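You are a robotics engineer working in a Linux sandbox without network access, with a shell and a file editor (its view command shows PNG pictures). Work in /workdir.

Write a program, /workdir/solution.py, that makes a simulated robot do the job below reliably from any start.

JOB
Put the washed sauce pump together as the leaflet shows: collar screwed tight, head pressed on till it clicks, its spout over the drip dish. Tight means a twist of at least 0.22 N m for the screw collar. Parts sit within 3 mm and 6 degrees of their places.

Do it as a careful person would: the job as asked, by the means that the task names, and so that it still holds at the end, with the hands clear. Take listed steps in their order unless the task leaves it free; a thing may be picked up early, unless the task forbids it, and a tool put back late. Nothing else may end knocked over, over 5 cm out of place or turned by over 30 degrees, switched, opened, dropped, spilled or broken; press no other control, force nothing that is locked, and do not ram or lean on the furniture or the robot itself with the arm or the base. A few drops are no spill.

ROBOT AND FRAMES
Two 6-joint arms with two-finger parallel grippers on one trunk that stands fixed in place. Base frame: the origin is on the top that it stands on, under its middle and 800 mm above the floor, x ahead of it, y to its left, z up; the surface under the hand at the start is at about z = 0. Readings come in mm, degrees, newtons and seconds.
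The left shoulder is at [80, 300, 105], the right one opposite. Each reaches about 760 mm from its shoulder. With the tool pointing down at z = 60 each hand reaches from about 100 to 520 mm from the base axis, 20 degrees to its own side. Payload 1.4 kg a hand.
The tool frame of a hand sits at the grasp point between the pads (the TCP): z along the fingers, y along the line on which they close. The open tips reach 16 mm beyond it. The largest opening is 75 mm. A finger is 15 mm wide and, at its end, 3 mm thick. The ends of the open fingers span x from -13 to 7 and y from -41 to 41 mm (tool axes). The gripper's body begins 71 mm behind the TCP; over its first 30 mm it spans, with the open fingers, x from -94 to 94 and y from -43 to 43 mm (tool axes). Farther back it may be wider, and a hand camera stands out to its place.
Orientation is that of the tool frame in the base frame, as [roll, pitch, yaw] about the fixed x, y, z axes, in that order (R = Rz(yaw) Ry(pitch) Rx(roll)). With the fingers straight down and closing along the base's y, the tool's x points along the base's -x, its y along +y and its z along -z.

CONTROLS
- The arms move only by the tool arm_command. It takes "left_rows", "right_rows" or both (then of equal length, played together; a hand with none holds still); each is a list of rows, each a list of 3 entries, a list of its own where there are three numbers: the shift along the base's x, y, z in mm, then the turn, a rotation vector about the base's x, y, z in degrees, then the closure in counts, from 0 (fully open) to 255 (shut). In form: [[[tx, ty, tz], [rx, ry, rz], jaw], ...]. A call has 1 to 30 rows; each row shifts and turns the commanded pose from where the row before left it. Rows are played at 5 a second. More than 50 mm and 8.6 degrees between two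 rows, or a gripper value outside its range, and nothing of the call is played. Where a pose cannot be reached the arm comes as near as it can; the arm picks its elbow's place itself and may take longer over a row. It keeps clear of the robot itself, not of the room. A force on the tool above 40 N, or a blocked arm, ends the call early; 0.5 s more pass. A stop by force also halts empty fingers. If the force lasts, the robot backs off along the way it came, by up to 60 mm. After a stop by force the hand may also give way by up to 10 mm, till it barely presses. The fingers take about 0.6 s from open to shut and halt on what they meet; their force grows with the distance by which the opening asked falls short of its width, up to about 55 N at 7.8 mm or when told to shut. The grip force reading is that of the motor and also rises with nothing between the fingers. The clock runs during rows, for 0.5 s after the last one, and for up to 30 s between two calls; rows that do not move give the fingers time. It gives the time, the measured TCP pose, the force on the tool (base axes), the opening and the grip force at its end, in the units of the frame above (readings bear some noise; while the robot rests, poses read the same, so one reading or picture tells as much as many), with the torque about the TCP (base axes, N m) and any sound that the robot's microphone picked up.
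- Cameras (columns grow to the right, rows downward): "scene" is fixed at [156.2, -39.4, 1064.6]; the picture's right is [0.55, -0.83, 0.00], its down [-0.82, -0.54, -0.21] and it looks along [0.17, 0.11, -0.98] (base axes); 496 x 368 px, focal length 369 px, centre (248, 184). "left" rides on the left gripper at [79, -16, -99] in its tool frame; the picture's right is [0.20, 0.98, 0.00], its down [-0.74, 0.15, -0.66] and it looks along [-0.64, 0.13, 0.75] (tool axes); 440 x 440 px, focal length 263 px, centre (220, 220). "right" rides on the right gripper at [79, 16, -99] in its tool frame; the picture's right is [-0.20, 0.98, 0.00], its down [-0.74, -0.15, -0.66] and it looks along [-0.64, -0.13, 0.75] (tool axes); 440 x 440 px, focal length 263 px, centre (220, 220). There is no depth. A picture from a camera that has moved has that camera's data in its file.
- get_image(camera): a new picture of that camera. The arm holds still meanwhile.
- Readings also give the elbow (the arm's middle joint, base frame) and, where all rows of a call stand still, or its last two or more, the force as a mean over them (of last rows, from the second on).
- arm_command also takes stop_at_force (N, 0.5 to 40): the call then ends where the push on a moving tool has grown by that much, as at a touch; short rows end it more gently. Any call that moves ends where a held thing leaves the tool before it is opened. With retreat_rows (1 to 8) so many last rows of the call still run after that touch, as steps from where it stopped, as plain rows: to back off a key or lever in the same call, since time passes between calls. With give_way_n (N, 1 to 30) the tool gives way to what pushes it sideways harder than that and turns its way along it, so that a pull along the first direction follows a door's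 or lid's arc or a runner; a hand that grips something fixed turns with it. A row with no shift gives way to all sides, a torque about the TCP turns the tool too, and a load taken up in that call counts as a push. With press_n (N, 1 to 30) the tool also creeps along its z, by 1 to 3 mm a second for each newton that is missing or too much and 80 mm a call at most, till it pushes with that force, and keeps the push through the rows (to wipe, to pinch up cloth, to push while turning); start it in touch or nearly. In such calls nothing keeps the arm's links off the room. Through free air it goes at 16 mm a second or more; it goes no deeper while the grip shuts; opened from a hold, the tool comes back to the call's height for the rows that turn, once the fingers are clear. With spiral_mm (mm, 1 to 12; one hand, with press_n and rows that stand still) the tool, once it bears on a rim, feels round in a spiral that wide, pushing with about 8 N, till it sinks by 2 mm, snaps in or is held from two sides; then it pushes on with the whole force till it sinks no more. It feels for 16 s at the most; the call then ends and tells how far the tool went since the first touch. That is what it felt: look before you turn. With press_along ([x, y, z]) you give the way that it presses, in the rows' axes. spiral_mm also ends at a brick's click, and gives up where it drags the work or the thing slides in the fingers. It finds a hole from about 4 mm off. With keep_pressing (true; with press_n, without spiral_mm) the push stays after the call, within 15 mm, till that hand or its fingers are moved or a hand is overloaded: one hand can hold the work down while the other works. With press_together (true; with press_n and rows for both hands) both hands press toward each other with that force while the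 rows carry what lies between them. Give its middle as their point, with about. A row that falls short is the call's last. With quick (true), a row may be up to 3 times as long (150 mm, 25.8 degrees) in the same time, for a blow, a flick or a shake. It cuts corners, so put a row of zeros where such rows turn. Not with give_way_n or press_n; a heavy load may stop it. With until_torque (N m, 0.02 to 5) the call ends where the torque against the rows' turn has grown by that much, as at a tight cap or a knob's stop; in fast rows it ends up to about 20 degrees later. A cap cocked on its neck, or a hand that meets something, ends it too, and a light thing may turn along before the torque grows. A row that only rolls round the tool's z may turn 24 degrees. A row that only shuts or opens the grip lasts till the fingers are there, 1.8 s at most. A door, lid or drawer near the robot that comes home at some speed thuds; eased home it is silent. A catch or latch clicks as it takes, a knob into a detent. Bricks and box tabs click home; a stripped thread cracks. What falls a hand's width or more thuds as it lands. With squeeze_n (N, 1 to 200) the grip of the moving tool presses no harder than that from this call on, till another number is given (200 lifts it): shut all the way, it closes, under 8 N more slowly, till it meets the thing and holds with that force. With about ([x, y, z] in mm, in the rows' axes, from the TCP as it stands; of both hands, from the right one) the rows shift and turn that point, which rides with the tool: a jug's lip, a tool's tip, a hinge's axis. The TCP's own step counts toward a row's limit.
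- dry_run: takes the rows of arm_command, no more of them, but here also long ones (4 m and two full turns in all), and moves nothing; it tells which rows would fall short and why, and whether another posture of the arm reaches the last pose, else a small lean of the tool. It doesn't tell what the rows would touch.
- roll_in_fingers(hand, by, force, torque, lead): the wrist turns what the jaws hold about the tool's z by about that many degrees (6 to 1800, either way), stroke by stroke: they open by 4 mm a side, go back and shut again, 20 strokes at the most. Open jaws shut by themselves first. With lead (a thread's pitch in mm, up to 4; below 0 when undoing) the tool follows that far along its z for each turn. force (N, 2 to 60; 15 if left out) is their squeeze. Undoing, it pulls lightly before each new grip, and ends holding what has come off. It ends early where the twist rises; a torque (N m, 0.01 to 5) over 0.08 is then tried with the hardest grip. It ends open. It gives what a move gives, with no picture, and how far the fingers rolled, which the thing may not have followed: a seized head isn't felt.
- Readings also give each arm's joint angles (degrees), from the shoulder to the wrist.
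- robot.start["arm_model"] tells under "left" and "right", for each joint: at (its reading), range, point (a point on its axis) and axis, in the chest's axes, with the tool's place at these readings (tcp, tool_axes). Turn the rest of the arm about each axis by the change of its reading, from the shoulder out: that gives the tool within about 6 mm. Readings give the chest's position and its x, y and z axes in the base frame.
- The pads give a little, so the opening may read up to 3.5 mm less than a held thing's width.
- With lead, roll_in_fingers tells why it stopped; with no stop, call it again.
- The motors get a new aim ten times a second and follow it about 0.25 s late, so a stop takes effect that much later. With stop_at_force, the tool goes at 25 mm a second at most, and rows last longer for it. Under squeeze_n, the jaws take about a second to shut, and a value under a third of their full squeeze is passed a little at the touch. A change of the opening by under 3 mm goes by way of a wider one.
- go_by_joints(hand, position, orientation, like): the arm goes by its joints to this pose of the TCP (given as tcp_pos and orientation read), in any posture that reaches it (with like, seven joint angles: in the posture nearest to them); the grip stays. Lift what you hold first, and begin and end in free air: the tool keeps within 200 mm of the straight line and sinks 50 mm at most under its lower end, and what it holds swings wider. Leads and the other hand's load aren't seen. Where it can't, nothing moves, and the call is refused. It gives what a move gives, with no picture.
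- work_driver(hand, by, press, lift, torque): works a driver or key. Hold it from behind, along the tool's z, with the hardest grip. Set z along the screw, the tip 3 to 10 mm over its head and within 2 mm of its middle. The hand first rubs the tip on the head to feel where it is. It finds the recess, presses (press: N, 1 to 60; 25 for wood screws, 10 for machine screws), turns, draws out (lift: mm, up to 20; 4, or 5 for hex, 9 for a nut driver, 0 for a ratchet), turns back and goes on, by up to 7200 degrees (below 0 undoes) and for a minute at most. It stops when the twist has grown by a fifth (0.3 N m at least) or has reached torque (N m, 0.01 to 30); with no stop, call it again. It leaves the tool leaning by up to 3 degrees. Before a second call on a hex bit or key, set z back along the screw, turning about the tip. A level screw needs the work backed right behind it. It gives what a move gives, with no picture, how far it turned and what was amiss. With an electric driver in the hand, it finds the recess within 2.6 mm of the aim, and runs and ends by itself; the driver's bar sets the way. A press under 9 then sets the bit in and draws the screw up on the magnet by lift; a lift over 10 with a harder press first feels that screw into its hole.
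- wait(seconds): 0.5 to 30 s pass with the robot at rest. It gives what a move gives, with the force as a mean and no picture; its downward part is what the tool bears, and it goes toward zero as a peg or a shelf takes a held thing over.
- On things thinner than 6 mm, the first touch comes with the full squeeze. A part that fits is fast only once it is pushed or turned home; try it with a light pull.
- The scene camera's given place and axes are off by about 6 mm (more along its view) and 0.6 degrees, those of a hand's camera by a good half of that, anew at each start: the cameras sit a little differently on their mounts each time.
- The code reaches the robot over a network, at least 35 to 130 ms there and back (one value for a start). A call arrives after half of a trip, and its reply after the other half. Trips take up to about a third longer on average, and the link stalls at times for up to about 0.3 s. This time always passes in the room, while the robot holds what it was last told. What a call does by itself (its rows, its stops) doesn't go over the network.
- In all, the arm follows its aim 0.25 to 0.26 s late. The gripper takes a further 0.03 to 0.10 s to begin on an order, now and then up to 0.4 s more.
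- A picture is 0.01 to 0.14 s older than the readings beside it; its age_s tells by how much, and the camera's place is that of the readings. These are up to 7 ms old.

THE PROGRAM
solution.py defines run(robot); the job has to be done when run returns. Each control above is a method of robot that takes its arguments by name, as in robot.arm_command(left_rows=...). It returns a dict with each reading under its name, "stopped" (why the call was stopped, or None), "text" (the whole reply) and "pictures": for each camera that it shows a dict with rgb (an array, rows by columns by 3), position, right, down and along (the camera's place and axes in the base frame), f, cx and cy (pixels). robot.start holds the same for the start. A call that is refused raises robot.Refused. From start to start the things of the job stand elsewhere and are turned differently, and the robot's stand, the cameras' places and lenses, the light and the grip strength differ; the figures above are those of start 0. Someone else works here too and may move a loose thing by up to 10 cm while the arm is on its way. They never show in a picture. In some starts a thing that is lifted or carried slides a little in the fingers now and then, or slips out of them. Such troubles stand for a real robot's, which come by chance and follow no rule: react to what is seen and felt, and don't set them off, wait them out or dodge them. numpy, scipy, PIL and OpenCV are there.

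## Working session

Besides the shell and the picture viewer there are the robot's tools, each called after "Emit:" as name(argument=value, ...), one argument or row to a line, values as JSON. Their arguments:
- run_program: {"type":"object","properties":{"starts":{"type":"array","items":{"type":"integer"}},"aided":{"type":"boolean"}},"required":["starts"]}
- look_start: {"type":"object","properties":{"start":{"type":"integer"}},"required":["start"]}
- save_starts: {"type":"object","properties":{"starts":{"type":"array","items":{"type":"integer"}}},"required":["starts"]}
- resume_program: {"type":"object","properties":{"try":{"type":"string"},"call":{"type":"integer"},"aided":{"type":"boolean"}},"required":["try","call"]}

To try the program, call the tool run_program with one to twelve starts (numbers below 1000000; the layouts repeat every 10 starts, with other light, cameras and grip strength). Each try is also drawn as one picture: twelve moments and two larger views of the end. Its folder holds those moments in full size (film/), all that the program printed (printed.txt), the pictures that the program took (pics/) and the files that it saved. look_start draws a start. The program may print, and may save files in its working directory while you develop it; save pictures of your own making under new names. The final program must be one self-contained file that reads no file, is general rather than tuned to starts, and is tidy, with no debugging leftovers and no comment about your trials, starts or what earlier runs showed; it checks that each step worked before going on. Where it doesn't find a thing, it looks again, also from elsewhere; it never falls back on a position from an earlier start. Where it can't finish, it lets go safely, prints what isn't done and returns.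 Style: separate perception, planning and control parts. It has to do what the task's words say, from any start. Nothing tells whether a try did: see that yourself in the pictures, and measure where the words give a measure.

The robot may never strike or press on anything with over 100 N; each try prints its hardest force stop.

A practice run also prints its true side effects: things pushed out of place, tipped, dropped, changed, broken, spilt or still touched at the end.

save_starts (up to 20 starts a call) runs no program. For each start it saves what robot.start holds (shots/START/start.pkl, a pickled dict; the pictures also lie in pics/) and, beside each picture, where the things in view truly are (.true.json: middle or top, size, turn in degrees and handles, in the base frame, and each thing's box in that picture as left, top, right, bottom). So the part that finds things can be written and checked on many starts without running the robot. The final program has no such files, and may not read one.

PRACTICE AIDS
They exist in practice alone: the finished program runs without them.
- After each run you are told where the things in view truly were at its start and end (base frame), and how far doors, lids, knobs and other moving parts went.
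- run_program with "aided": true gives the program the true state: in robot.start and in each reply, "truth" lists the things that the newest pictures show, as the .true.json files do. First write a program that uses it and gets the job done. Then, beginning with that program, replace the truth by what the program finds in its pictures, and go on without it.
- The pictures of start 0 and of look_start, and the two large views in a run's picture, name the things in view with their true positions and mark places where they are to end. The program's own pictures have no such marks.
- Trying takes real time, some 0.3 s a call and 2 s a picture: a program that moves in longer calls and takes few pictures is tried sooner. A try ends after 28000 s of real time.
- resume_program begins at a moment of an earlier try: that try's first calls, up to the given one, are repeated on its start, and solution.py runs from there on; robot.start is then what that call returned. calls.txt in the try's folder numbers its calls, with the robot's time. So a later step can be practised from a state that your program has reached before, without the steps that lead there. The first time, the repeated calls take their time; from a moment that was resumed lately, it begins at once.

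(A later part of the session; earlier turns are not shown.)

View /workdir/runs/030_start119/film.png

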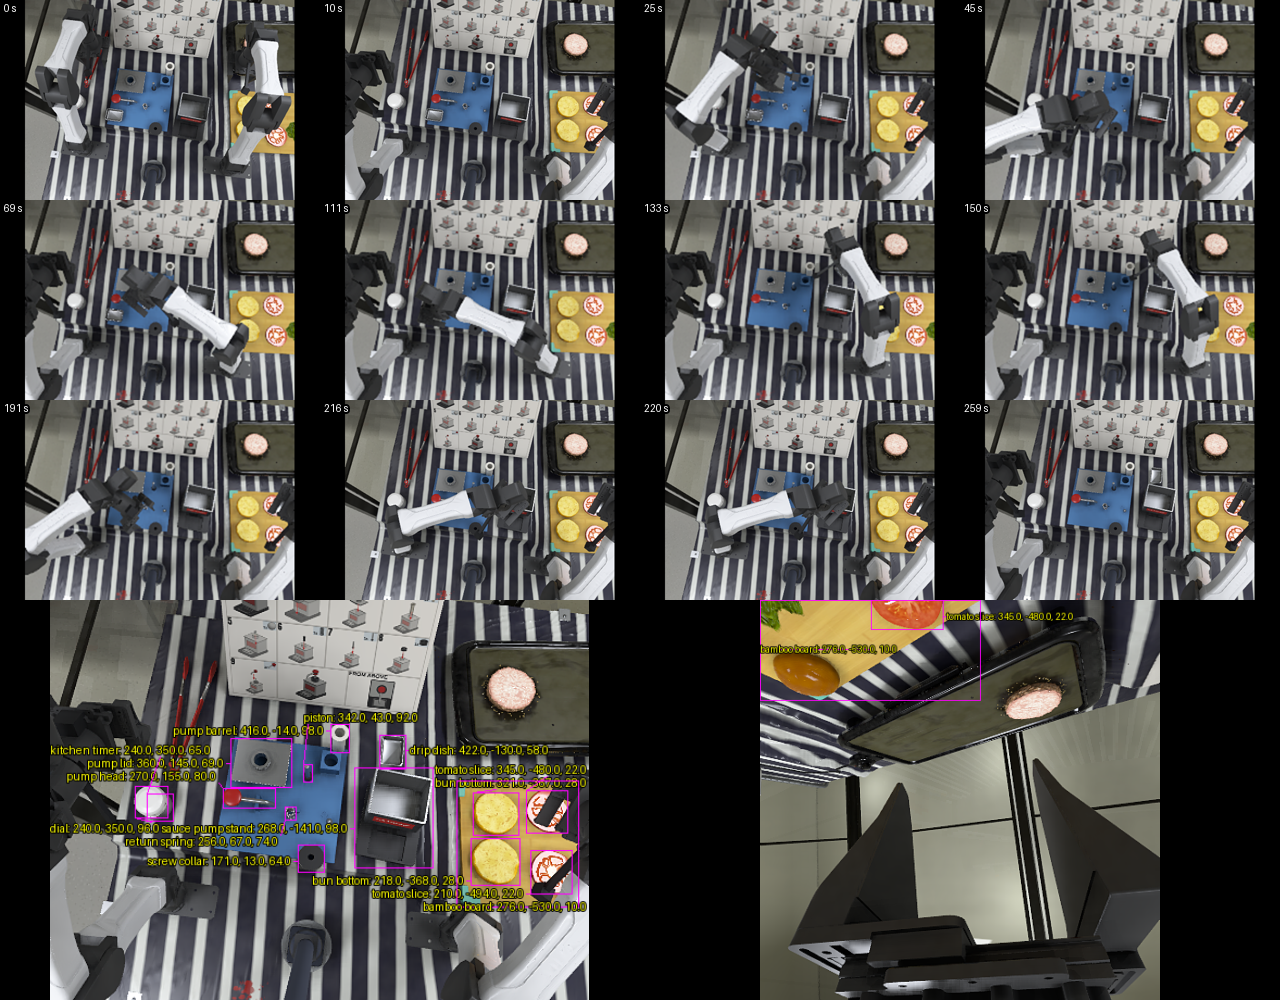

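```bash
cd /workdir/dev && P=../runs/030_start112/pics; python3 mont.py 5 0.62 $P/{283_right,285_right,290_right,293_right,294_left,296_right,297_left,304_right,305_left,308_right,422_right,423_left,431_right,437_right,444_right,449_left,451_left,456_right,458_right,461_right}.png; sed -n 175,232p src/60_plan.py; grep -n "FALLEN" -A6 src/20_shapes.py | head -30
```

```text
    squares: tuple = (2,)
    across: tuple = (0.0, 1.0)
    pad_x: float = -3.0
    frame: Pose = Pose()

    @property
    def point(self):
        return self.frame(self.height * UP)

    @property
    def opening(self):
        return min(self.width + 22, FULL_OPENING)


@dataclass(frozen=True)
class Part:
    """Where a part belongs on its base. It first meets something `entry` above that seat and is let go `drop` above."""
    base: str
    seat: tuple
    entry: float
    drop: float
    symmetry: int
    grips: tuple
    over_stem: bool = False


ROUND = 36
PARTS = {
    "dish": Part("stand", (*POCKET_AT, 7.5), 7, 0, 2,
                 (Grip(68.7, 19.5, 7, 1, (1, 2), (0, 0.01)), Grip(68.7, 19.5, 10, 0, (1, 2), (0, 0.01)),
                  Grip(48.5, 19.5, 7, 1, (0, 2), (0.999, 1)))),
    "lid": Part("stand", (*PAN_AT, 90), 10, 0, 2, (Grip(38.8, 23, 8, 1), Grip(38.8, 24, 10))),
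    "barrel": Part("lid", (0, 0, -56), 85, 14, ROUND, (Grip(37.3, 86.5, 6, 1, ()), Grip(27.3, 68, 6))),
    "ball": Part("barrel", (0, 0, 4), 84, 85, ROUND,
                 (Grip(14, 7, 11, 1, (), pad_x=-1), Grip(14, 7, 12, 0, (), pad_x=1))),
    "spring": Part("barrel", (0, 0, 20), 68, 53, ROUND, (Grip(18.4, 31, 6, 1), Grip(18.4, 32, 10))),
    "piston": Part("barrel", (0, 0, 60), 28, 0, ROUND, (Grip(10, 62, 4, 1), Grip(10, 62, 11))),
    "collar": Part("lid", (0, 0, 26), 39, 0, ROUND, (Grip(52.3, 12, 6, 1), Grip(52.3, 12, 9)), True),
    "head": Part("stand", (*PAN_AT, 152), 13, 0, 1, (Grip(39, 27.5, 4, 1, ()),), True),
}
PASSING_GRIPS = {"dish": (Grip(68.7, 9, 7, 0, (1, 2), (0, 0.01)), Grip(48.5, 9, 7, 1, (0, 2), (0.999, 1))),
                 "collar": (Grip(52.3, 8, 6),),
                 "head": tuple(Grip(9.7, 44, bite, 13 - bite, (1,), frame=Pose(20.3 * UP, spin(0, np.pi / 2)))
                               for bite in (12, 13))}
COLLAR_TIGHT_Z, HEAD_CATCH, HEAD_DEPTH = 17.5, 6.0, 16.5
HEADINGS = rad(np.arange(ROUND) * 360 / ROUND)
LEANS = rad([-165, -150, -130, -115, -100, -90, -80, -70, -60, -50, -43, -36, -30, -24, -17, -10, 0, 10, 20, 35, 45, 55,
             65, 80, 95, 110, 120, 130, 150, 165, 180])
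HOVER, CLEAR, STAND_OFF, BACK_OFF, LIFT = 7.0, 19.0, 55.0, 35.0, 45.0


def seat_error(belief, name):
    """How a part lies against its seat: its shift, its tilt, and its turn from the nearest way that fits."""
    part = PARTS[name]
    pose = (belief.pose(part.base) @ Pose(part.seat)).inv() @ belief.pose(name)
    turn = 0.0 if part.symmetry == ROUND else wrap(pose.yaw, 2 * np.pi / part.symmetry)
    return pose.p, np.arccos(min(pose.axis[2], 1)), turn

245:FALLEN = {name: resting_on(name, *downs) for name, downs in {
246-    "dish": [(0, 0.001, 1)], "barrel": [(1, 0, -0.06)], "spring": [(1, 0, 0)], "piston": [(1, 0, 0.07)],
247-    "collar": [(0, 0.001, 1), (1, 0, 0)],
248-    "head": [(0, -0.16, 1), (1, -0.11, -0.25), (-1, -0.11, -0.25), (1, -0.26, 0.28), (-1, -0.26, 0.28)]}.items()}
249-
250-
251-def finger_outline(gap):
```

View /workdir/dev/v/a.png

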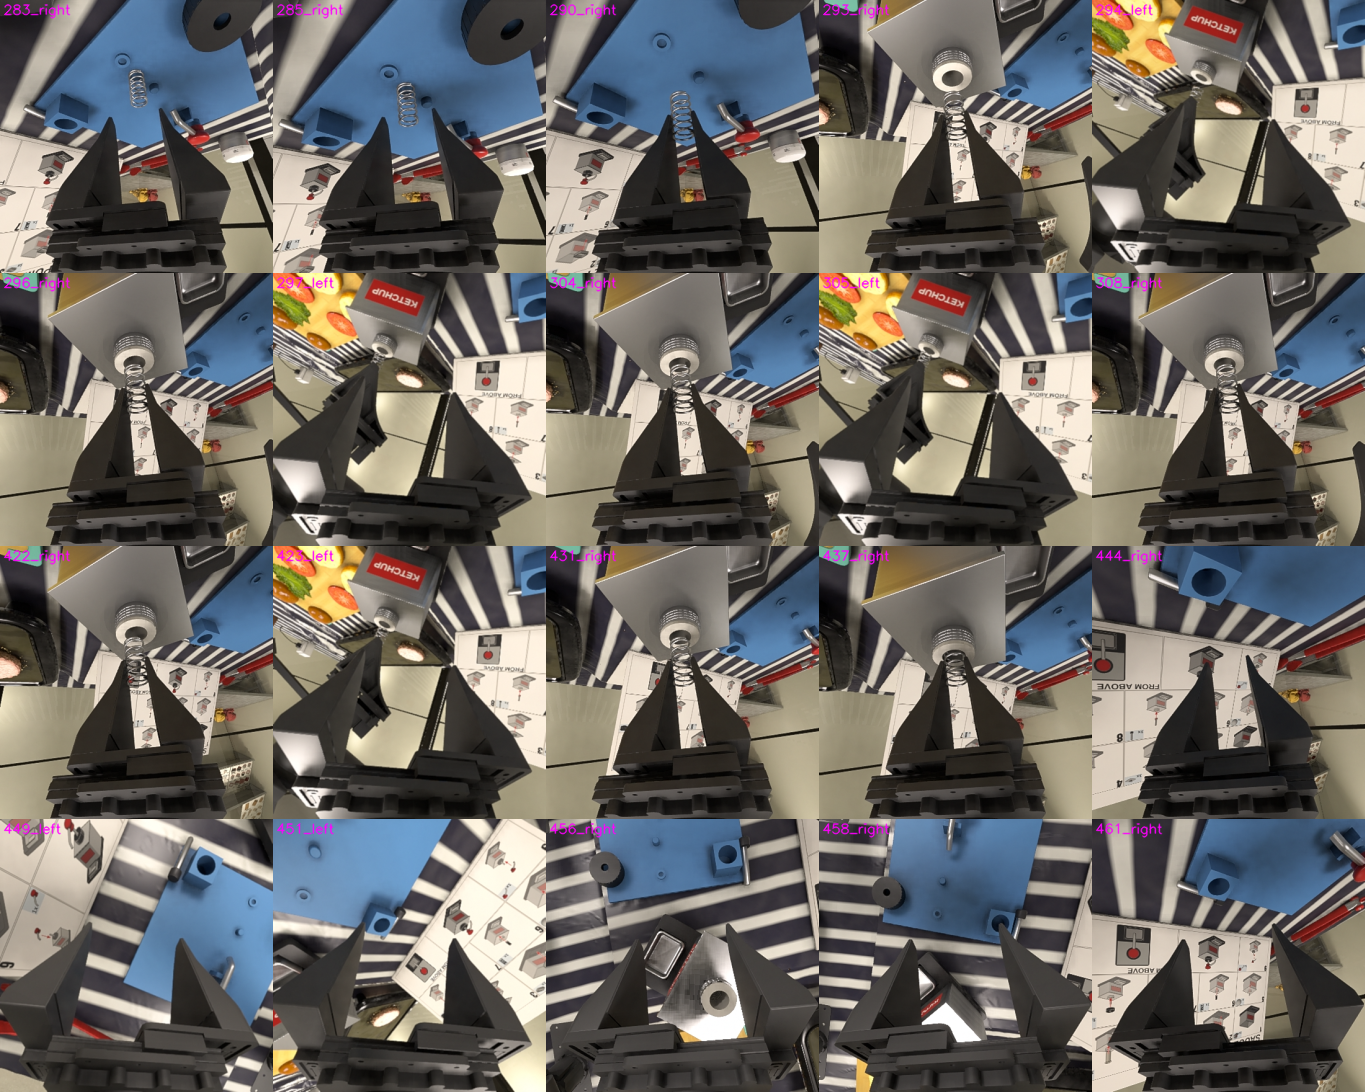

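```bash
cd /workdir/dev && P=../runs/030_start112/pics; python3 mont.py 6 0.52 $P/{111_left,113_left,119_left,126_left,130_left,139_right,140_scene,142_right,145_right,150_right,158_left,162_left,173_scene,175_right,177_right,183_right,187_right,205_right,207_right,213_right,234_right,236_right,242_left,257_scene}.png; sed -n 262,420p src/60_plan.py
```

```text
def grasp_merits(name, grip):
    """Rates the grasps on the part alone: only the pads may touch it, and a spout should be out of the way."""
    tools, balls = grasp_poses(grip), hand_balls(round(grip.width + 3))
    fit = (SHAPES[name].distance(tools(balls[:, :3])) - balls[:, 3]).min(-1) > -0.5
    fit &= (grip.across[0] <= np.abs(np.cos(HEADINGS))) & (np.abs(np.cos(HEADINGS)) <= grip.across[1])
    merits = np.where(fit, grip.bonus - np.minimum(4 * (LEANS[:, None] - rad(-10)) ** 2, 3), -np.inf)
    if name == "head":
        shut, *coming = (gripper_shape(round(gap)).distance(backed(tools, away).inv()(SPOUT)).min(-1) for gap, away in
                         ((grip.width + 3, 0), (grip.opening, 0), (grip.opening, 12), (grip.opening, 25)))
        merits = np.where((shut > 1.5) & (np.min(coming, 0) > 5.5), merits - np.interp(shut, (2, 6), (1.5, 0)), -np.inf)
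        eyes = tools(MOUNT["left"].p * (1, 0, 1))
        merits -= 3 * (np.abs(np.arctan2(eyes[..., 0], -eyes[..., 1])) < rad(27)) * (grip in PARTS[name].grips)
    return merits


def backed(tool, distance):
    return tool.moved(-distance * tool.axis)


def sunk(point):
    """How much lower than on the cloth a part lies that is gripped at this point."""
    return max(CLOTH_Z + 5 - point[2], 0)


def pick_merits(room, pose, grip):
    """Rates the grasps on a part that lies at `pose`, by lean and heading."""
    tools, lower = pose @ grasp_poses(grip), sunk(pose(grip.point))
    stages = [(backed(tools, d), grip.opening) for d in (0, 15, 35, STAND_OFF + lower)]
    stages += [(tools.moved(h * UP), grip.width) for h in (LIFT / 2, LIFT + lower)]
    return room.merit(stages) - 30 * tools.R[..., 2, 1] ** 2


def place_merits(room, grip, tools, axis, entry, drop):
    """Rates tool poses that have the part on its seat."""
    last = tools.moved(drop * axis)
    stages = [(tools.moved(h * axis), grip.width) for h in (drop, (drop + entry) / 2, entry + CLEAR)]
    return room.merit(stages + [(backed(last, d), grip.opening) for d in (0, 15, BACK_OFF)])


def seat_merits(room, name, grip):
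    """Rates the grasps by how well they let the part be put on its seat."""
    part = PARTS[name]
    seat = room.belief.pose(part.base) @ Pose(part.seat)
    merits = place_merits(room, grip, seat @ grasp_poses(grip), seat.axis, part.entry, part.drop)
    return np.max([np.roll(merits, shift, 1) for shift in range(0, ROUND, ROUND // part.symmetry)], 0)


def best_grasp(name, merits):
    """The best grasp on a part, given ratings of the room that the arm has, by (hand, grip)."""
    merits = {(hand, grip): merit + grasp_merits(name, grip) for (hand, grip), merit in merits.items()}
    hand, grip = max(merits, key=lambda key: merits[key].max())
    choice = np.unravel_index(merits[hand, grip].argmax(), merits[hand, grip].shape)
    return Grasp(merits[hand, grip][choice], hand, grip, grasp_poses(grip)[choice])


def surface_under(belief, points):
    """The height of the board or the cloth under each set of points; NaN across an edge."""
    board = belief.pose("board")
    beyond = np.abs(board.local(points)[..., :2]).max(-1) - BOARD_SIZE / 2
    on_cloth = (beyond > 2) & (points[..., 0] > board.p[0] - 125) & (np.abs(points[..., 1] - board.p[1]) < 300)
    return np.select([(beyond < -2).all(-1), on_cloth.all(-1)], [BOARD_Z, CLOTH_Z], np.nan)


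def footprint(cloud):
    """Points round and all over the ground that a thing covers."""
    hull = ConvexHull(cloud[:, :2])
    rim = cloud[hull.vertices, :2]
    rim = np.vstack([np.linspace(a, b, 1 + int(norm(b - a) / 12), endpoint=False)
                     for a, b in zip(rim, np.roll(rim, 1, 0))])
    grid = np.mgrid[-96:97:12, -96:97:12].reshape(2, -1).T
    inside = (grid @ hull.equations[:, :2].T + hull.equations[:, 2]).max(1) < -4
    return np.pad(np.vstack([rim, grid[inside]]), ((0, 0), (0, 1)))


def free_spots(belief, name, attitude, count):
    """Some well-spread places between the arms to set the part down, each with the turns that fit there."""
    room, board, spots = Room(belief, "left", [name], parked=True), belief.pose("board").p, []
    cloud = Pose(np.zeros((ROUND, 3)), spin(2, HEADINGS))(footprint(attitude(SHAPES[name].cloud)))
    sizes = np.zeros(cloud.shape[1])
    for x in np.arange(-110, 170, 15):
        for y in np.arange(-250, 130, 15):
            points = cloud + (board[0] + x, board[1] + y, 0)
            heights = surface_under(belief, points)
            if np.isfinite(heights).any():
                z = np.nanmax(heights)
                low, middle, high = (room.distance(points + (BOARD_Z + h) * UP, sizes).min(1) for h in (6, 18, 40))
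                clear = (heights == z) & (low > 5.5) & (middle > 12) & (high > 15)
                if clear.any():
                    spot = standing(board[0] + x, board[1] + y, z)
                    spots.append((norm(spot.p[:2] - (330, 20)) - 2 * clear.sum() - 3 * high[clear].mean(), spot, clear))
    chosen = []
    for _, spot, clear in sorted(spots, key=lambda entry: entry[0]):
        if all(norm(spot.p - other.p) > 35 for other, _ in chosen):
            chosen.append((spot, clear))
    return chosen[:count]


def stopovers(belief, name, overturned):
    """Poses in which the part may be set down, each with the turns about its own axis that fit."""
    found = free_spots(belief, name, Pose(), 14)
    if overturned and name in FALLEN:
        for spot, clear in free_spots(belief, name, FALLEN[name][0], 4):
            found += [(spot @ Pose(R=spin(2, heading)) @ FALLEN[name][0], np.ones(ROUND, bool))
                      for heading in HEADINGS[::3][clear[::3]]]
    return found


def fresh_pick_merits(rooms, name, grips, failed):
    """Rates the grasps on a loose part by (hand, grip), lower where they are like ones that failed."""
    picking = {(hand, grip): pick_merits(room, room.belief.pose(name), grip)
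               for hand, room in rooms.items() for grip in grips}
    for grasp in failed:
        shun(picking, grasp, (0.5, 2.5))
    return picking


def shun(merits, grasp, penalties):
    """Lowers the ratings of a hand's grasps: by the first penalty if unlike the given one, up to the second."""
    for hand, grip in merits:
        likeness = (grasp_poses(grip).R * grasp.tool.R).sum((-1, -2))
        merits[hand, grip] -= (hand == grasp.hand) * np.interp(likeness, (2.3, 3), penalties)


def plan_transfer(belief, name, failed):
    """A grasp that takes the part to its seat, or to the other hand, or to a spot (also returned) on the way."""
    rooms = {hand: Room(belief, hand, [name], parked=True) for hand in HANDS}
    picking = fresh_pick_merits(rooms, name, PARTS[name].grips, failed)
    ways = list(picking)
    seating = {way: seat_merits(rooms[way[0]], name, way[1]) for way in ways}
    best = best_grasp(name, {way: picking[way] + seating[way] for way in ways})
    if best.merit > 8:
        return best, None
    overturned = belief.pose(name).axis[2] < 0.7
    if overturned and name in PASSING_GRIPS:
        with suppress(NoWay):
            return plan_passing(belief, name, fresh_pick_merits(rooms, name, PASSING_GRIPS[name], failed)), None
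    merit, goal = best.merit + 3, None
    for spot, clear in stopovers(belief, name, overturned):
        there = {way: pick_merits(rooms[way[0]], spot, way[1]) for way in ways}
        for turn in np.flatnonzero(clear):
            first, second = (best_grasp(name, {way: other[way] + np.roll(there[way], -turn, 1) for way in ways})
                             for other in (picking, seating))
            both = min(first.merit + 3, second.merit) + 0.1 * (first.merit + second.merit - 26)
            if both > merit:
                merit, best, goal = both, first, spot @ Pose(R=spin(2, HEADINGS[turn]))
    if not np.isfinite(best.merit):
        raise Trouble(f"neither hand can take the {name} to its place")
    return best, goal


def hands_apart(tools, gap, other_tool, other_gap):
    """For each tool pose, how far that hand stays from another one."""
    balls, others = hand_balls(round(gap)), hand_balls(round(other_gap))
    centres = tools(balls[:, :3])
    apart = (cdist(centres.reshape(-1, 3), other_tool(others[:, :3])) - others[:, 3]).min(1)
    return (apart.reshape(centres.shape[:-1]) - balls[:, 3]).min(-1)


def plan_meeting(belief, name, held):
```

View /workdir/dev/v/a.png

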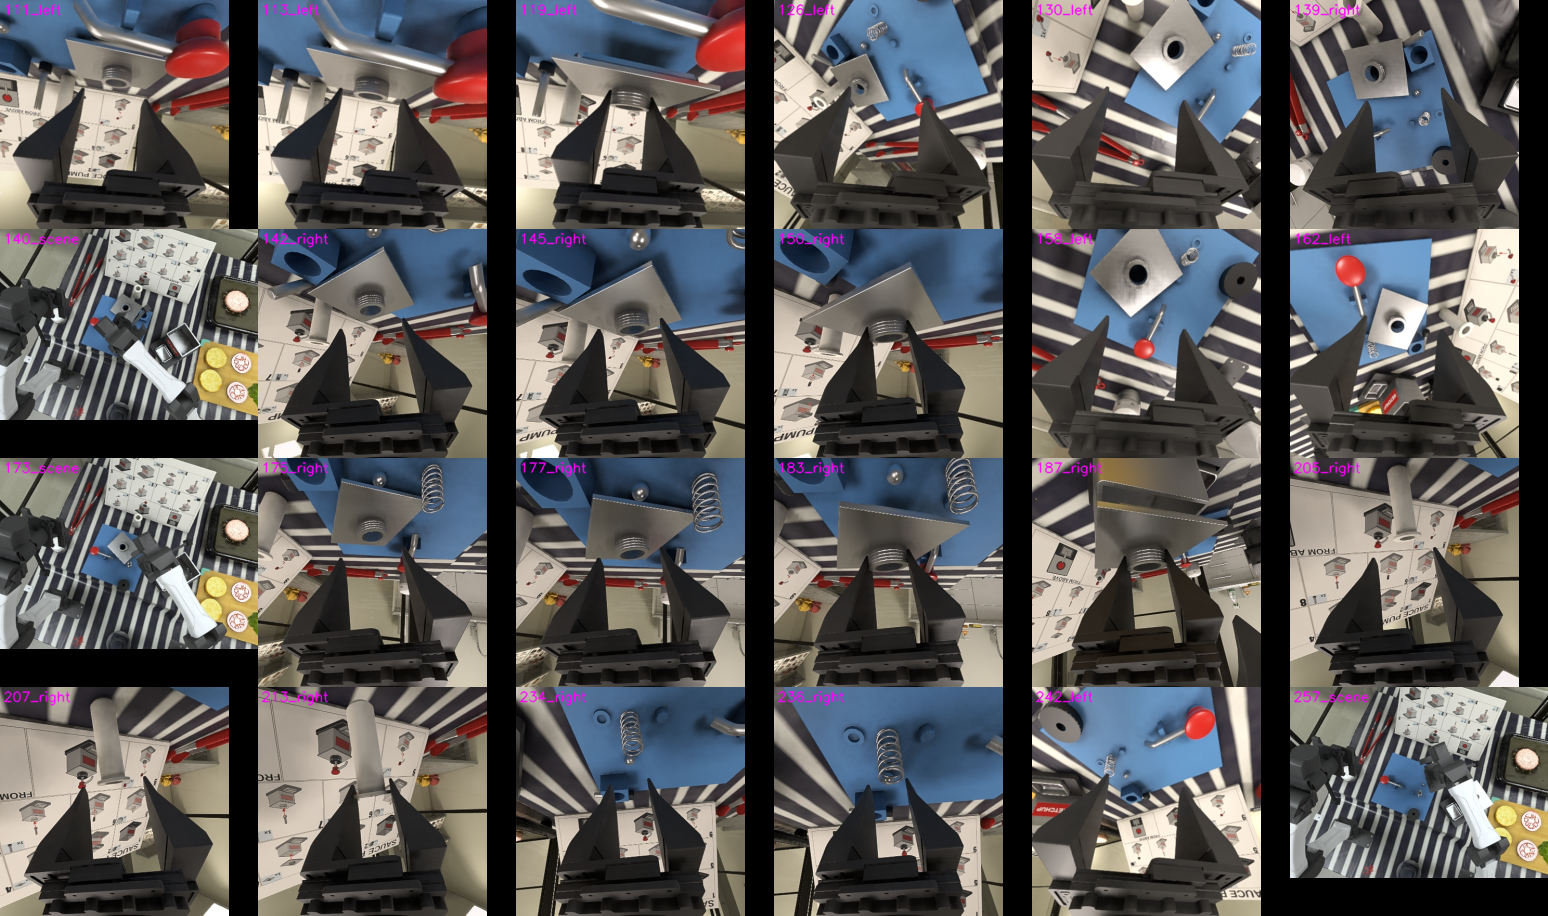

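```bash
cd /workdir/dev; sed -n 1,168p src/60_plan.py; sed -n 420,547p src/60_plan.py
```

```text
# =====================================================================================
# Planning: room to move, grasps, views and routes
# =====================================================================================

class NoWay(Trouble):
    """The arm cannot get there."""


@lru_cache(maxsize=None)
def hand_balls(gap):
    """Balls (x, y, z, radius) around the gripper and its camera; all but the fingertips have some slack."""
    finger = [(x, 1.5, 14.5, 1.8) for x in (-10, -2.5, 5)] + [(x, 2.5, 4, 2.5) for x in (-15, -5, 5)] + \
        [(x, 4, -10, 5) for x in (-23, -10, 3)] + [(x, 7, -25, 9) for x in (-33, -16, 0)] + \
        [(x, 11, -45, 14) for x in (-46, -24, -2)]
    balls = [(x, side * (gap / 2 + y), z, r) for x, y, z, r in finger for side in (1, -1)]
    balls += [(x, y, -84, 27) for x in (-72, -40, -6) for y in (-40, 0, 40)]
    balls += [(-44, 0, z, 44) for z in (-125, -166, -200)]
    return np.array(balls + [(82, 14, -104, 24), (82, -14, -104, 24), (45, 0, -112, 24)])


def arm_balls(hand, q, gap):
    """Centres and radii of balls around an arm, for any number of postures."""
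    points, axes, tool = chain(hand, q)
    shoulder, elbow, wrist, hub = (points[..., j, :] for j in range(1, 5))
    bracket = elbow + 55 * unit(np.cross(wrist - elbow, axes[..., 2, :]))
    links = [bracket + t * (wrist - bracket) for t in (0, 0.25, 0.5, 0.75, 1)]
    links += [0.4 * shoulder + 0.6 * elbow, elbow, hub, hub + 70 * axes[..., 4, :]]
    balls = hand_balls(round(gap))
    return np.concatenate([tool(balls[:, :3]), np.stack(links, -2)], -2), np.r_[balls[:, 3], [50] * len(links)]


MOUNTS = Shape().drum(45, 0, 1100, (30, 0)).drum(72, 0, 150, (60, 300)).drum(72, 0, 150, (60, -300))
LEAFLET = Shape().box(400, 620, -100, 330, (200, 0))
LEFT_BORDER = Shape().box(900, 400, -100, 1000, (330, 520)).drum(42, 0, 60, (-50, 255)).box(290, 60, 0, 32, (165, 248))


class Room:
    """All that one arm has to keep clear of, as things stand now or with the other arm parked."""

    def __init__(self, belief, hand, without=(), parked=False):
        self.hand, self.belief = hand, belief
        board = belief.pose("board").p
        self.obstacles = [(MOUNTS, Pose()), (RISER, Pose(board)), (LEFT_BORDER, Pose(board)),
                          (LEAFLET, Pose((board[0] + 215, board[1] - 50, CLOTH_Z), spin(1, rad(15))))]
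        self.obstacles += [(SHAPES[name], belief.pose(name)) for name in belief.things()
                           if name not in without and belief.root(name) != hand]
        self.load = [belief.value[name](SHAPES[name].cloud) for name in belief.things()
                     if name not in without and belief.parent[name] == hand]
        other = other_hand(hand)
        centres, radii = arm_balls(other, PARKED[other] if parked else belief.joints[other], belief.gaps[other])
        self.other = centres[radii > 12], radii[radii > 12] + 15

    def distance(self, points, radii):
        """For each ball, its least distance to anything."""
        least = points[..., 2].copy()
        for shape, pose in self.obstacles:
            local = pose.local(points)
            near = norm(local - shape.middle, axis=-1) - shape.extent - radii < 40
            if near.any():
                least[near] = np.minimum(least[near], shape.distance(local[near]))
        apart = cdist(points.reshape(-1, 3), self.other[0]) - self.other[1]
        return np.minimum(least, apart.min(1).reshape(least.shape)) - radii

    def distances(self, q, gap, floor=-np.inf):
        """How far the balls of the arm and its load stay from everything in these true postures, and above a floor."""
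        points, radii = arm_balls(self.hand, q, gap)
        for cloud in self.load:
            points = np.concatenate([points, forward(self.hand, q)(cloud)], -2)
            radii = np.r_[radii, np.zeros(len(cloud))]
        shoulder, elbow = np.moveaxis(chain(self.hand, q)[0][..., 1:3, None, :], -3, 0)
        out, along = points - shoulder, unit(elbow - shoulder)
        upper_arm = norm(out - along * (out * along).sum(-1, keepdims=True).clip(0, LINKS[1, 2]), axis=-1) - 52
        apart = np.minimum(self.distance(points, radii), np.where(radii < 30, upper_arm - radii, np.inf))
        return np.concatenate([apart, points[..., 2] - radii - floor], -1)

    def clearance(self, q, gap, floor):
        return self.distances(q, gap, floor).min(-1)

    def merit(self, stages, slant=0.3):
        """Rates candidates that each pass through some stages of (tool poses, gap). Unfit ones get -inf.

        The line on which the fingers close may slant by so much.
        """
        postures, margins = zip(*(inverse(self.hand, tool) for tool, _ in stages))
        margin = np.degrees(np.min(margins, 0))
        fit = (margin > 1) & (np.abs(np.array(postures) - postures[0]).max((0, -1)) < rad(50))
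        fit &= (np.abs(stages[0][0].R[..., 2, 1]) <= slant) & (wrist_reach(self.hand, np.array(postures)).min(0) > 55)
        tips, body = np.full(margin.shape, 3.0), np.full(margin.shape, 12.0)
        for q, (_, gap) in zip(postures, stages):
            if fit.any():
                distances = self.distances(q[fit], gap)
                tips[fit] = np.minimum(tips[fit], distances[:, :FINGERTIP_BALLS].min(1))
                body[fit] = np.minimum(body[fit], distances[:, FINGERTIP_BALLS:].min(1))
                fit &= np.minimum(tips, body) > -3
        merit = np.interp(margin, (1, 4, 14), (-3, 1, 3.5)) + np.interp(tips, (-3, 0.5, 3), (-7, 0, 1)) + \
            np.interp(body, (-3, 0.5, 12), (-7, 0, 3))
        return np.where(fit, merit, -np.inf)

    def route(self, goal, gap, floor):
        """Postures (as read) by which the arm gets to `goal` above the loose things, with as much room as there is."""
        error = self.belief.value[self.hand][OFFSET]
        ends = np.array([self.belief.joints[self.hand], goal])
        at_ends, tips = self.distances(ends + error, gap, floor), forward(self.hand, ends).p
        for seed, (room, growth) in enumerate(((20, 0.2), (14, 0.1), (9, 0.04), (5, 0))):
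            def free(q):
                away = cdist(forward(self.hand, q).p, tips) + 100 * cdist(q, ends)
                needed = np.minimum(room, (at_ends - 2 + growth * away[..., None]).min(1))
                return (self.distances(q + error, gap, floor) >= needed).all(1) & (wrist_reach(self.hand, q) > 50)

            path = connect(ends, self.waypoints(ends, seed), free)
            if path:
                return path
        raise NoWay(f"the {self.hand} arm finds no free way")

    def waypoints(self, ends, seed):
        """Postures above and behind both ends, and random ones in between."""
        random, tools = np.random.default_rng(seed), forward(self.hand, ends)
        near = [inverse(self.hand, tools.moved(up * UP - back * tools.axis))[0]
                for up, back in ((30, 0), (60, 0), (100, 0), (20, 40), (60, 60))]
        between = ends[0] + np.outer(random.uniform(-0.2, 1.2, 600).clip(0, 1), ends[1] - ends[0])
        scatter = random.standard_normal((600, 6)) * random.uniform(0.05, 0.5, (600, 1))
        nodes = np.vstack([*near, PARKED[self.hand], between + scatter])
        return nodes[(np.minimum(nodes - JOINT_LOW, JOINT_HIGH - nodes) > rad(3)).all(1)]


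def connect(ends, nodes, free):
    """The cheapest chain of straight, free joint moves from one end to the other; None if there is none."""
    def passable(a, b):
        return free(np.linspace(a, b, 3 + int(np.abs(a - b).max() / rad(1.5)))).all()

    if passable(*ends):
        return [ends[1]]
    nodes = np.vstack([ends, nodes[free(nodes)][:90]])
    cost, checked = cdist(nodes * JOINT_EFFORT, nodes * JOINT_EFFORT) ** 1.2 + 0.15, set()
    for _ in range(300):
        before = dijkstra(cost, indices=1, return_predecessors=True)[1]
        if before[0] < 0:
            break
        path = [0]
        while path[-1] != 1:
            path.append(before[path[-1]])
        for a, b in zip(path, path[1:]):
            if (a, b) not in checked and not passable(nodes[a], nodes[b]):
                cost[a, b] = cost[b, a] = 0
                break
            checked.add((a, b))
        else:
            return list(nodes[path[1:]])
    return None


FINGERTIP_BALLS = 18
TRAVEL_Z, SURVEY_Z = 85.0, 150.0
JOINT_EFFORT = np.array([1, 1, 1, 0.6, 0.6, 0.3])
PARKED = {"left": inverse("left", Pose((275, 305, 385), tool_axes(0, rad(-62))))[0],
          "right": inverse("right", Pose((255, -400, 290), tool_axes(rad(-20), rad(-42))))[0]}


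def other_hand(hand):
    return HANDS[hand == "left"]


@dataclass(frozen=True)
class Grip:
    """A way to hold a part: across `width` at `height` on the z axis of a frame in it, `bite` beyond the TCP.

def plan_meeting(belief, name, held):
    """A pose in the air where the other hand can take over a part that is held by this grasp, and how it does."""
    taker, random = other_hand(held.hand), np.random.default_rng(0)
    rooms = {hand: Room(belief, hand, [name], parked=True) for hand in HANDS}
    places = Pose(random.uniform((240, -130, 150), (420, 170, 280), (12000, 3)),
                  Rotation.from_quat(random.standard_normal((12000, 4))).as_matrix())
    leaving = [(backed(held.tool, d), held.grip.width + 24) for d in (0, 15, BACK_OFF)]
    giving = rooms[held.hand].merit([(places @ tool, gap) for tool, gap in leaving], 1) - places.p[:, 2] / 80
    places, giving = places[giving > 3], giving[giving > 3]
    taking = {}
    for grip in PARTS[name].grips:
        tools = grasp_poses(grip)
        apart = np.min([hands_apart(backed(tools, d), grip.opening, held.tool, held.grip.width) for d in (0, 20, 45)] +
                       [hands_apart(tools, grip.width, *stage) for stage in leaving], 0)
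        onward = np.maximum(seat_merits(rooms[taker], name, grip), np.where(np.abs(LEANS) < rad(37), -4, -20)[:, None])
        taking[taker, grip] = np.where(apart > 3, onward + np.interp(apart, (3, 20), (0, 5)), -np.inf)
    own, sizes = arm_balls(held.hand, inverse(held.hand, places @ held.tool)[0], held.grip.width)
    best = (-np.inf,)
    for _ in range(25 if len(giving) else 0):
        grasp = best_grasp(name, taking)
        shun(taking, grasp, (0, 1.5))
        tools = places @ grasp.tool
        merits = rooms[taker].merit([(backed(tools, d), grasp.grip.opening) for d in (0, STAND_OFF)], 1)
        other, radii = arm_balls(taker, inverse(taker, tools)[0], grasp.grip.opening)
        links = norm(own[:, sizes > 40, None] - other[:, None, radii > 40], axis=-1).min((1, 2))
        merits += giving + grasp.merit + np.interp(links, (110, 170), (-20, 0))
        best = max(best, (merits.max(), places[merits.argmax()], grasp), key=lambda entry: entry[0])
    if best[0] < 0:
        raise NoWay(f"the hands cannot pass the {name} between them")
    return best[1:]


def plan_passing(belief, name, picking):
    """A grasp on an overturned part from which the other hand can take it over the right way up."""
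    for _ in range(8):
        grasp = best_grasp(name, picking)
        shun(picking, grasp, (0.5, 4))
        if np.isfinite(grasp.merit):
            with suppress(NoWay):
                plan_meeting(belief, name, grasp)
                return grasp
    raise NoWay(f"the {name} cannot be turned over")


def plan_rest(belief, name, hand, grip):
    """A free spot on which a hand can set down the part that it holds."""
    room, best = Room(belief, hand, [name], parked=True), (-np.inf, None)
    for spot, clear in stopovers(belief, name, True):
        poses = spot @ Pose(np.zeros((clear.sum(), 3)), spin(2, HEADINGS[clear]))
        merits = place_merits(room, grip, poses @ belief.value[name].inv(), UP, 6, 0) + 6 * spot.axis[2]
        best = max(best, (merits.max(), poses[merits.argmax()]), key=lambda entry: entry[0])
    if best[1] is None:
        raise NoWay(f"there is no room to set the {name} down")
    return best[1]


def plan_strokes(belief, grip):
    """Hand, lean and the first and last heading (in the lid's frame) of the longest stroke round the collar."""
    tools = belief.pose("lid") @ Pose(belief.value["collar"].p) @ grasp_poses(grip)
    best = (0,)
    for hand in HANDS:
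        merits = Room(belief, hand, ["collar"], parked=True).merit(
            [(tools, FULL_OPENING), (tools.moved(-4 * UP), FULL_OPENING), (backed(tools, BACK_OFF), FULL_OPENING)])
        q = inverse(hand, tools)[0]
        for least in (3, 0, -4):
            fit = (merits > least) & (np.abs(q - np.roll(q, 1, 1)).max(-1) < rad(25))
            for i, j in np.argwhere(fit):
                steps = np.roll(fit[i], -j)[:15].cumprod().sum() - 1
                if steps > 2:
                    best = max(best, (20 + 2 * least + steps - 6 * abs(LEANS[i]), hand, LEANS[i],
                                      HEADINGS[j] + HEADINGS[steps], HEADINGS[j]))
    if len(best) == 1:
        raise Trouble("neither hand can turn the collar")
    return best[1:]


def view_poses(hand, targets, distances, random):
    """Random tool poses whose camera has the targets in the free part of its picture."""
    count = len(targets)
    R = tool_axes(random.uniform(-np.pi, np.pi, count), random.uniform(rad(-60), rad(50), count)) @ \
        spin(0, random.normal(0, 0.2, count))
    sight = unit(np.c_[random.uniform(-0.3, 0.3, count), random.uniform(-0.5, -0.25, count), np.ones(count)])
    away = -(R @ MOUNT[hand].R @ sight[..., None])[..., 0]
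    tools = Pose(targets + distances[:, None] * away - R @ MOUNT[hand].p, R)
    q, margin = inverse(hand, tools)
    fit = (margin > rad(7)) & (wrist_reach(hand, q) > 70)
    return tools[fit], q[fit], away[fit], distances[fit]


def plan_view(belief, hand, name, target, prefer, keep_off=()):
    """Readings at which the hand's camera sees a thing at `target`. `prefer` rates the directions to look from."""
    random, count, room = np.random.default_rng(2), 30000, Room(belief, hand)
    screens = [(shape, at) for shape, at, _ in belief.blockers(hand, name)
               if shape.distance(at.local(target)) > 3 and norm(at.p - belief.pose(hand).p) > 1]
    tools, q, away, distance = view_poses(hand, np.tile(target, (count, 1)), random.uniform(130, 400, count), random)
    merit = prefer(away) - distance / 100 - 0.3 * norm((q - belief.joints[hand]) * JOINT_EFFORT, axis=1)
    eyes = target + distance[:, None] * away
    for batch in np.array_split(np.argsort(-merit), 1 + len(merit) // 300):
        for i in batch[room.clearance(q[batch], FULL_OPENING, TRAVEL_Z) > 22]:
            points, radii = arm_balls(hand, q[i], FULL_OPENING)
            if all((cdist(points, centres) - radii[:, None] - sizes).min() > 35 for centres, sizes in keep_off) and \
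                    not any(shape.hides(at.local(target[None]), at.local(eyes[i]), 1.0)[0] for shape, at in screens):
                return belief.readings_for(hand, tools[i])
    raise NoWay(f"the {hand} camera has no view of that")


def plan_survey(belief, hands, cells, count, floor, distances, seed):
    """Postures, as (hand, readings), from which the cameras together see the cells best."""
    random, views = np.random.default_rng(seed), []
    screens = [(shape, at) for shape, at, _ in belief.blockers("scene") if shape in (SHAPES["stand"], RISER)]
    for hand in hands:
        tools, q, _, _ = view_poses(hand, random.choice(cells, 9000), random.uniform(*distances, 9000), random)
        for i in np.flatnonzero(Room(belief, hand, parked=True).clearance(q[:900], FULL_OPENING, floor) > 25):
            camera = tools[i] @ MOUNT[hand]
            local, rays = camera.local(cells), camera.p - cells
            x, y = local[:, :2].T / np.maximum(local[:, 2], 1)
            free = (np.abs(x) < 0.78) & (y > -0.78) & ((y < -0.2) | ((np.abs(x) < 0.2) & (y < 0.35)))
            for shape, pose in screens:
                free &= ~shape.hides(pose.local(cells), pose.local(camera.p), 0)
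            nearness = np.exp(-(norm(rays, axis=1) / (1.25 * distances[1])) ** 2)
            views.append((hand, q[i], free * np.maximum(unit(rays)[:, 2], 0) ** 1.5 * nearness))
    need, chosen = np.ones(len(cells)), []
    for _ in range(count if views else 0):
        hand, q, quality = max(views, key=lambda view: view[2] @ need)
        need = need * (1 - quality) ** 2.5
        chosen.append((hand, q))
        views = [view for view in views if view[0] != hand or np.abs(view[1] - q).max() > rad(25)] or views
    return chosen
```

```bash
cd /workdir/dev && sed -n 1,176p src/70_control.py | grep -v '^$' | sed -n 8,175p; cat fake.py | cut -c1-220
```

```text
    """The robot ended a move early."""
def eased(count):
    """Shares of the way for about `count` rows that start and end gently."""
    steps = np.r_[0.5, np.ones(max(int(np.ceil(count - 1.2)), 0)), 0.5, 0.2]
    return np.cumsum(steps) / steps.sum()
def trembling(postures):
    """The postures with a small tremor, which keeps the joints from sticking."""
    postures = np.vstack([postures, postures[-1], postures[-1], postures[-1]])
    sizes = 0.7 * (-1.0) ** np.arange(len(postures))
    sizes[-2:] *= (0.8, 0)
    return postures + np.outer(sizes, STICTION)
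class Arms:
    """Moves the arms and keeps the belief's readings up to date."""
    def __init__(self, robot, belief):
        self.robot, self.belief, self.reply = robot, belief, robot.start
        self.aim, self.opening = copy.deepcopy(belief.joints), dict.fromkeys(HANDS, FULL_OPENING)
        self.last_moved, self.sounds = HANDS[0], ""
    def command(self, hand, rows, **options):
        """Sends one call. Gives the reason if it ends early."""
        try:
            reply = self.robot.arm_command(**{hand + "_rows": rows}, **options)
        except self.robot.Refused as refusal:
            return str(refusal)
        self.reply, self.last_moved = reply, hand
        self.sounds += str(reply.get("heard") or "")
        self.belief.read({hand: read_joints(reply, hand) for hand in HANDS},
                         {hand: reply[hand + "_finger_gap"] for hand in HANDS})
        return reply["stopped"] or next((reply[key] for key in reply if "out of reach" in key), None)
    def shoot(self, camera):
        data = self.robot.get_image(camera=camera)["pictures"][camera]
        return Shot(camera, data, dict(self.belief.joints), dict(self.belief.gaps))
    def play(self, hand, postures, openings=None, **options):
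        """Sends the postures as rows. Raises Stopped if the robot ends them early."""
        poses = forward(hand, np.vstack([self.aim[hand], postures]))
        openings = np.broadcast_to(self.opening[hand] if openings is None else openings, len(postures))
        steps = [poses[i + 1].twist_from(poses[i]) for i in range(len(postures))]
        if any(norm(step[:3]) > 49.5 or norm(step[3:]) > rad(8.55) for step in steps):
            raise NoWay(f"the {hand} arm cannot move that way")
        rows = [[step[:3].tolist(), np.degrees(step[3:]).tolist(), round(255 * (1 - opening / FULL_OPENING))]
                for step, opening in zip(steps, openings)]
        self.opening[hand] = float(openings[-1])
        for first in range(0, len(rows), 30):
            reason = self.command(hand, rows[first:first + 30], **options)
            if reason:
                self.rest(hand)
                raise Stopped(reason)
        self.aim[hand] = np.array(postures[-1])
    def rest(self, hand):
        """Takes the posture that the arm has come to as the one that it was told."""
        self.aim[hand] = self.belief.joints[hand].copy()
    def settle(self, hand, postures, share=1.0):
        """Plays the postures and ends with a fading shake, which frees the joints.
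        So much of what they are then still off is taken as lasting, and made up for from then on.
        """
        self.play(hand, np.vstack([postures, postures[-1] + SETTLING]))
        self.aim[hand] += share * (self.belief.joints[hand] - self.aim[hand])
    def travel(self, hand, goal, opening=None, floor=TRAVEL_Z):
        """Goes to the readings `goal` by a free way."""
        postures = [self.aim[hand]]
        for q in Room(self.belief, hand).route(goal, max(self.belief.gaps[hand], opening or 0), floor):
            poses = forward(hand, np.linspace(postures[-1], q, 11))
            steps = np.array([poses[i + 1].twist_from(poses[i]) for i in range(10)])
            count = 10 * max(norm(steps[:, :3], axis=1).max() / 36, norm(steps[:, 3:], axis=1).max() / rad(8),
                             np.abs(q - postures[-1]).max() / rad(80))
            postures += list(postures[-1] + np.outer(eased(count), q - postures[-1]))
        self.play(hand, np.array(postures[1:] + [goal]), opening)
    def line(self, hand, tool, step):
        """Postures along the straight way to a true tool pose."""
        start = forward(hand, self.aim[hand])
        twist = forward(hand, self.belief.readings_for(hand, tool)).twist_from(start)
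        shares = eased(max(norm(twist[:3]) / step, norm(twist[3:]) / rad(min(step, 6))))
        postures, margins = inverse(hand, Pose(start.p + np.outer(shares, twist[:3]),
                                               exp(np.outer(shares, twist[3:])) @ start.R))
        if margins.min() < rad(-2):
            raise NoWay(f"the {hand} hand cannot reach there")
        return postures
    def steer(self, hand, tool, share=1.0):
        """Goes straight to a pose in free air, as exactly as may be."""
        self.settle(hand, self.line(hand, tool, 10.0), share)
    def creep(self, hand, tool, step=2.5):
        """Goes slowly and straight, near things or in touch with them."""
        self.play(hand, trembling(self.line(hand, tool, step)))
    def correct(self, hand, tool):
        """Creeps on by most of what the tool is still off a pose; the rest of that is chance."""
        self.creep(hand, self.told(hand).moved(0.65 * (tool.p - self.belief.pose(hand).p)))
    def turn(self, hand, postures, torque):
        """Plays postures that turn something. Tells whether it came to resist with that torque (N m)."""
        try:
            self.play(hand, postures, until_torque=torque)
        except Stopped as stop:
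            if "torque" not in str(stop):
                raise
            return True
        return False
    def exerted(self, hand, point):
        """The force (N) of the hand as measured, and its torque (N m) about a point."""
        force, torque = (-np.array(self.reply[f"{hand}_wrist_{what}"]) for what in ("force", "torque"))
        return force, torque + np.cross(self.belief.pose(hand).p - point, force) / 1000
    def ease(self, hand, goal):
        """Takes the aim gently to other joint angles, while the hand holds on to something fixed."""
        start = self.aim[hand]
        step = forward(hand, goal).twist_from(forward(hand, start))
        shares = eased(max(norm(step[:3]) / 12, norm(step[3:]) / rad(3), 3))
        self.play(hand, np.vstack([trembling(start + np.outer(shares, goal - start)), goal, goal]))
    def bear(self, hand, point, force, torque=(0, 0, 0)):
        """Pushes and twists at a point of something fixed: the soft joints are aimed on by what is still missing.
        Across the wanted directions, where much of the reading is friction, only half of that is made up for.
        """
        force, torque = ((missing + unit(wanted) * (unit(wanted) @ missing)) / 2 for wanted, missing in
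                         zip(np.array([force, torque]), np.subtract((force, torque), self.exerted(hand, point))))
        points, axes, tool = chain(hand, self.belief.joints[hand])
        levers = np.cross(axes, tool(self.belief.pose(hand).local(point)) - points) / 1000
        self.ease(hand, self.aim[hand] + (levers @ force + axes @ torque) / STIFFNESS)
    def relax(self, hand):
        """Stops pushing and twisting."""
        self.ease(hand, self.belief.joints[hand])
    def told(self, hand):
        """The true tool pose that the arm is aiming at."""
        return self.belief.tool(hand, self.aim[hand])[0]
    def jaws(self, hand, *openings):
        self.play(hand, np.tile(self.aim[hand], (len(openings), 1)), np.clip(openings, 0, FULL_OPENING))
    def let_go(self, hand):
        """Opens the fingers gently and draws them straight back, from wherever that lets them go."""
        self.jaws(hand, *(self.belief.gaps[hand] + np.array([-1, 3, 7, 12, 24, 24])))
        self.rest(hand)
        self.steer(hand, backed(self.belief.pose(hand), BACK_OFF))
    def park(self, hand, floor=TRAVEL_Z):
        if np.abs(self.aim[hand] - PARKED[hand]).max() > rad(3):
            self.travel(hand, PARKED[hand], floor=floor)
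    def rise(self, hand):
        """Leaves the start pose upward, before anything is known of what lies around."""
        tool = forward(hand, self.aim[hand])
        high = inverse(hand, Pose(tool.p + 90 * UP, tool.R @ spin(1, rad(-20))))[0]
        self.play(hand, np.vstack([a + np.outer(eased(9), b - a)
                                   for a, b in ((self.aim[hand], high), (high, PARKED[hand]))]))
"""Kinematic stand-in: perfect arms, every look succeeds. Catches crashes and planning dead ends."""
import sys,os
os.environ['OPENBLAS_NUM_THREADS']='1'
s=int(sys.argv[1]);os.makedirs(f'/tmp/fake{s}',exist_ok=True);os.chdir(f'/tmp/fake{s}')
exec(compile(open('/workdir/solution.py').read(),'/workdir/solution.py','exec'))
import glob,json
d=pickle.load(open(f'/workdir/shots/{s}/start.pkl','rb'));T={}
for f in glob.glob(f'/workdir/shots/{s}/pics/*.true.json')+glob.glob(f'/workdir/shots/{(s+10)%20}/pics/*.true.json'):
    for x in json.load(open(f))['things']:T.setdefault(x['name'],x)
T.setdefault('valve ball',dict(name='valve ball',centre=[317,-47,55],size=[14,14,14],yaw=0,tilt=0))
d['truth']=list(T.values())
class Fake:
    Refused=RuntimeError;start=d
    def __init__(s): s.r=dict(d,pictures={},truth=[]);s.c={h:forward(h,read_joints(d,h)) for h in HANDS};s.pics=0
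    def get_image(s,camera): s.pics+=1;return dict(pictures={camera:d['pictures'][camera]})
    def arm_command(s,**k):
        s.r=dict(s.r)
        for h in HANDS:
            rows=k.get(h+'_rows',[]);assert len(rows)<=30
            for t,w,j in rows:
                assert norm(t)<=50 and norm(w)<=8.6 and 0<=j<=255 and isinstance(j,int),(t,w,j)
                s.c[h]=s.c[h].nudged(np.r_[t,rad(w)]);assert inverse(h,s.c[h])[1]>-.06,('limit',np.degrees(inverse(h,s.c[h])[0]));s.r['t']+=.2
                g=75*(1-j/255);B=Dev.job.belief
                for n in PARTS:
                    for gr in PARTS[n].grips+PASSING_GRIPS.get(n,()):
                        if n in B.value and norm(B.pose(n)(gr.point)-B.pose(h)((gr.pad_x,0,gr.bite)))<5 and (n!='dish' or abs(B.pose(n).R[:,int(gr.width<60)]@B.pose(h).R[:,1])>.8): g=max(g,gr.width-1)
                s.r[h+'_finger_gap']=round(g,1)
            s.r[h+'_tcp_pos']=s.c[h].p.tolist();s.r[h+'_orientation']=Rotation.from_matrix(s.c[h].R).as_euler('xyz',degrees=True).tolist()
        s.r['t']+=.6;return s.r
fit_outlines=lambda o,C,t=0:Match(np.zeros(6),np.eye(6)*1e-3,np.zeros(6),.9,10,sum(map(len,o)))
import glob
def _locate(views,board,name,tiles,dropped):
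    p=pickle.load(open('/workdir/dev/found_start%d.pkl'%(s%10),'rb'))[name]
    return Find(1,Pose(*p))
locate=_locate;shows=lambda *a:None;Survey.views=lambda S:[];Survey.calibrate=lambda S:0
def find_board(B,shot): B.put('board',Pose(*pickle.load(open('/workdir/dev/found_start%d.pkl'%(s%10),'rb'))['board']),spread(1,1));return True
_exp=Job.expect_seated
def _check(j,h): j.belief.value[h.name]=Pose(h.seat.p.copy(),h.seat.R);_exp(j,h)
Job.expect_seated=_check
_turn=Arms.turn
def turn(A,*a):
    _turn(A,*a);c=A.belief.value['collar'];c.p[2]=max(18,c.p[2]-3);return c.p[2]==18
Arms.turn=turn
def bear(A,*a): A.sounds+='snap'*(Dev.job.hold is not None)
Arms.bear=bear;Arms.exerted=lambda *a:(np.zeros(3),-UP)
overlay=lambda *a:np.zeros((4,4,3),np.uint8);cv2.imwrite=lambda *a:0
r=Fake();run(r);print(s,'t',round(r.r['t']),'pics',r.pics,'calls',Dev.job.robot.n,'cpu',round(time.process_time()))
```

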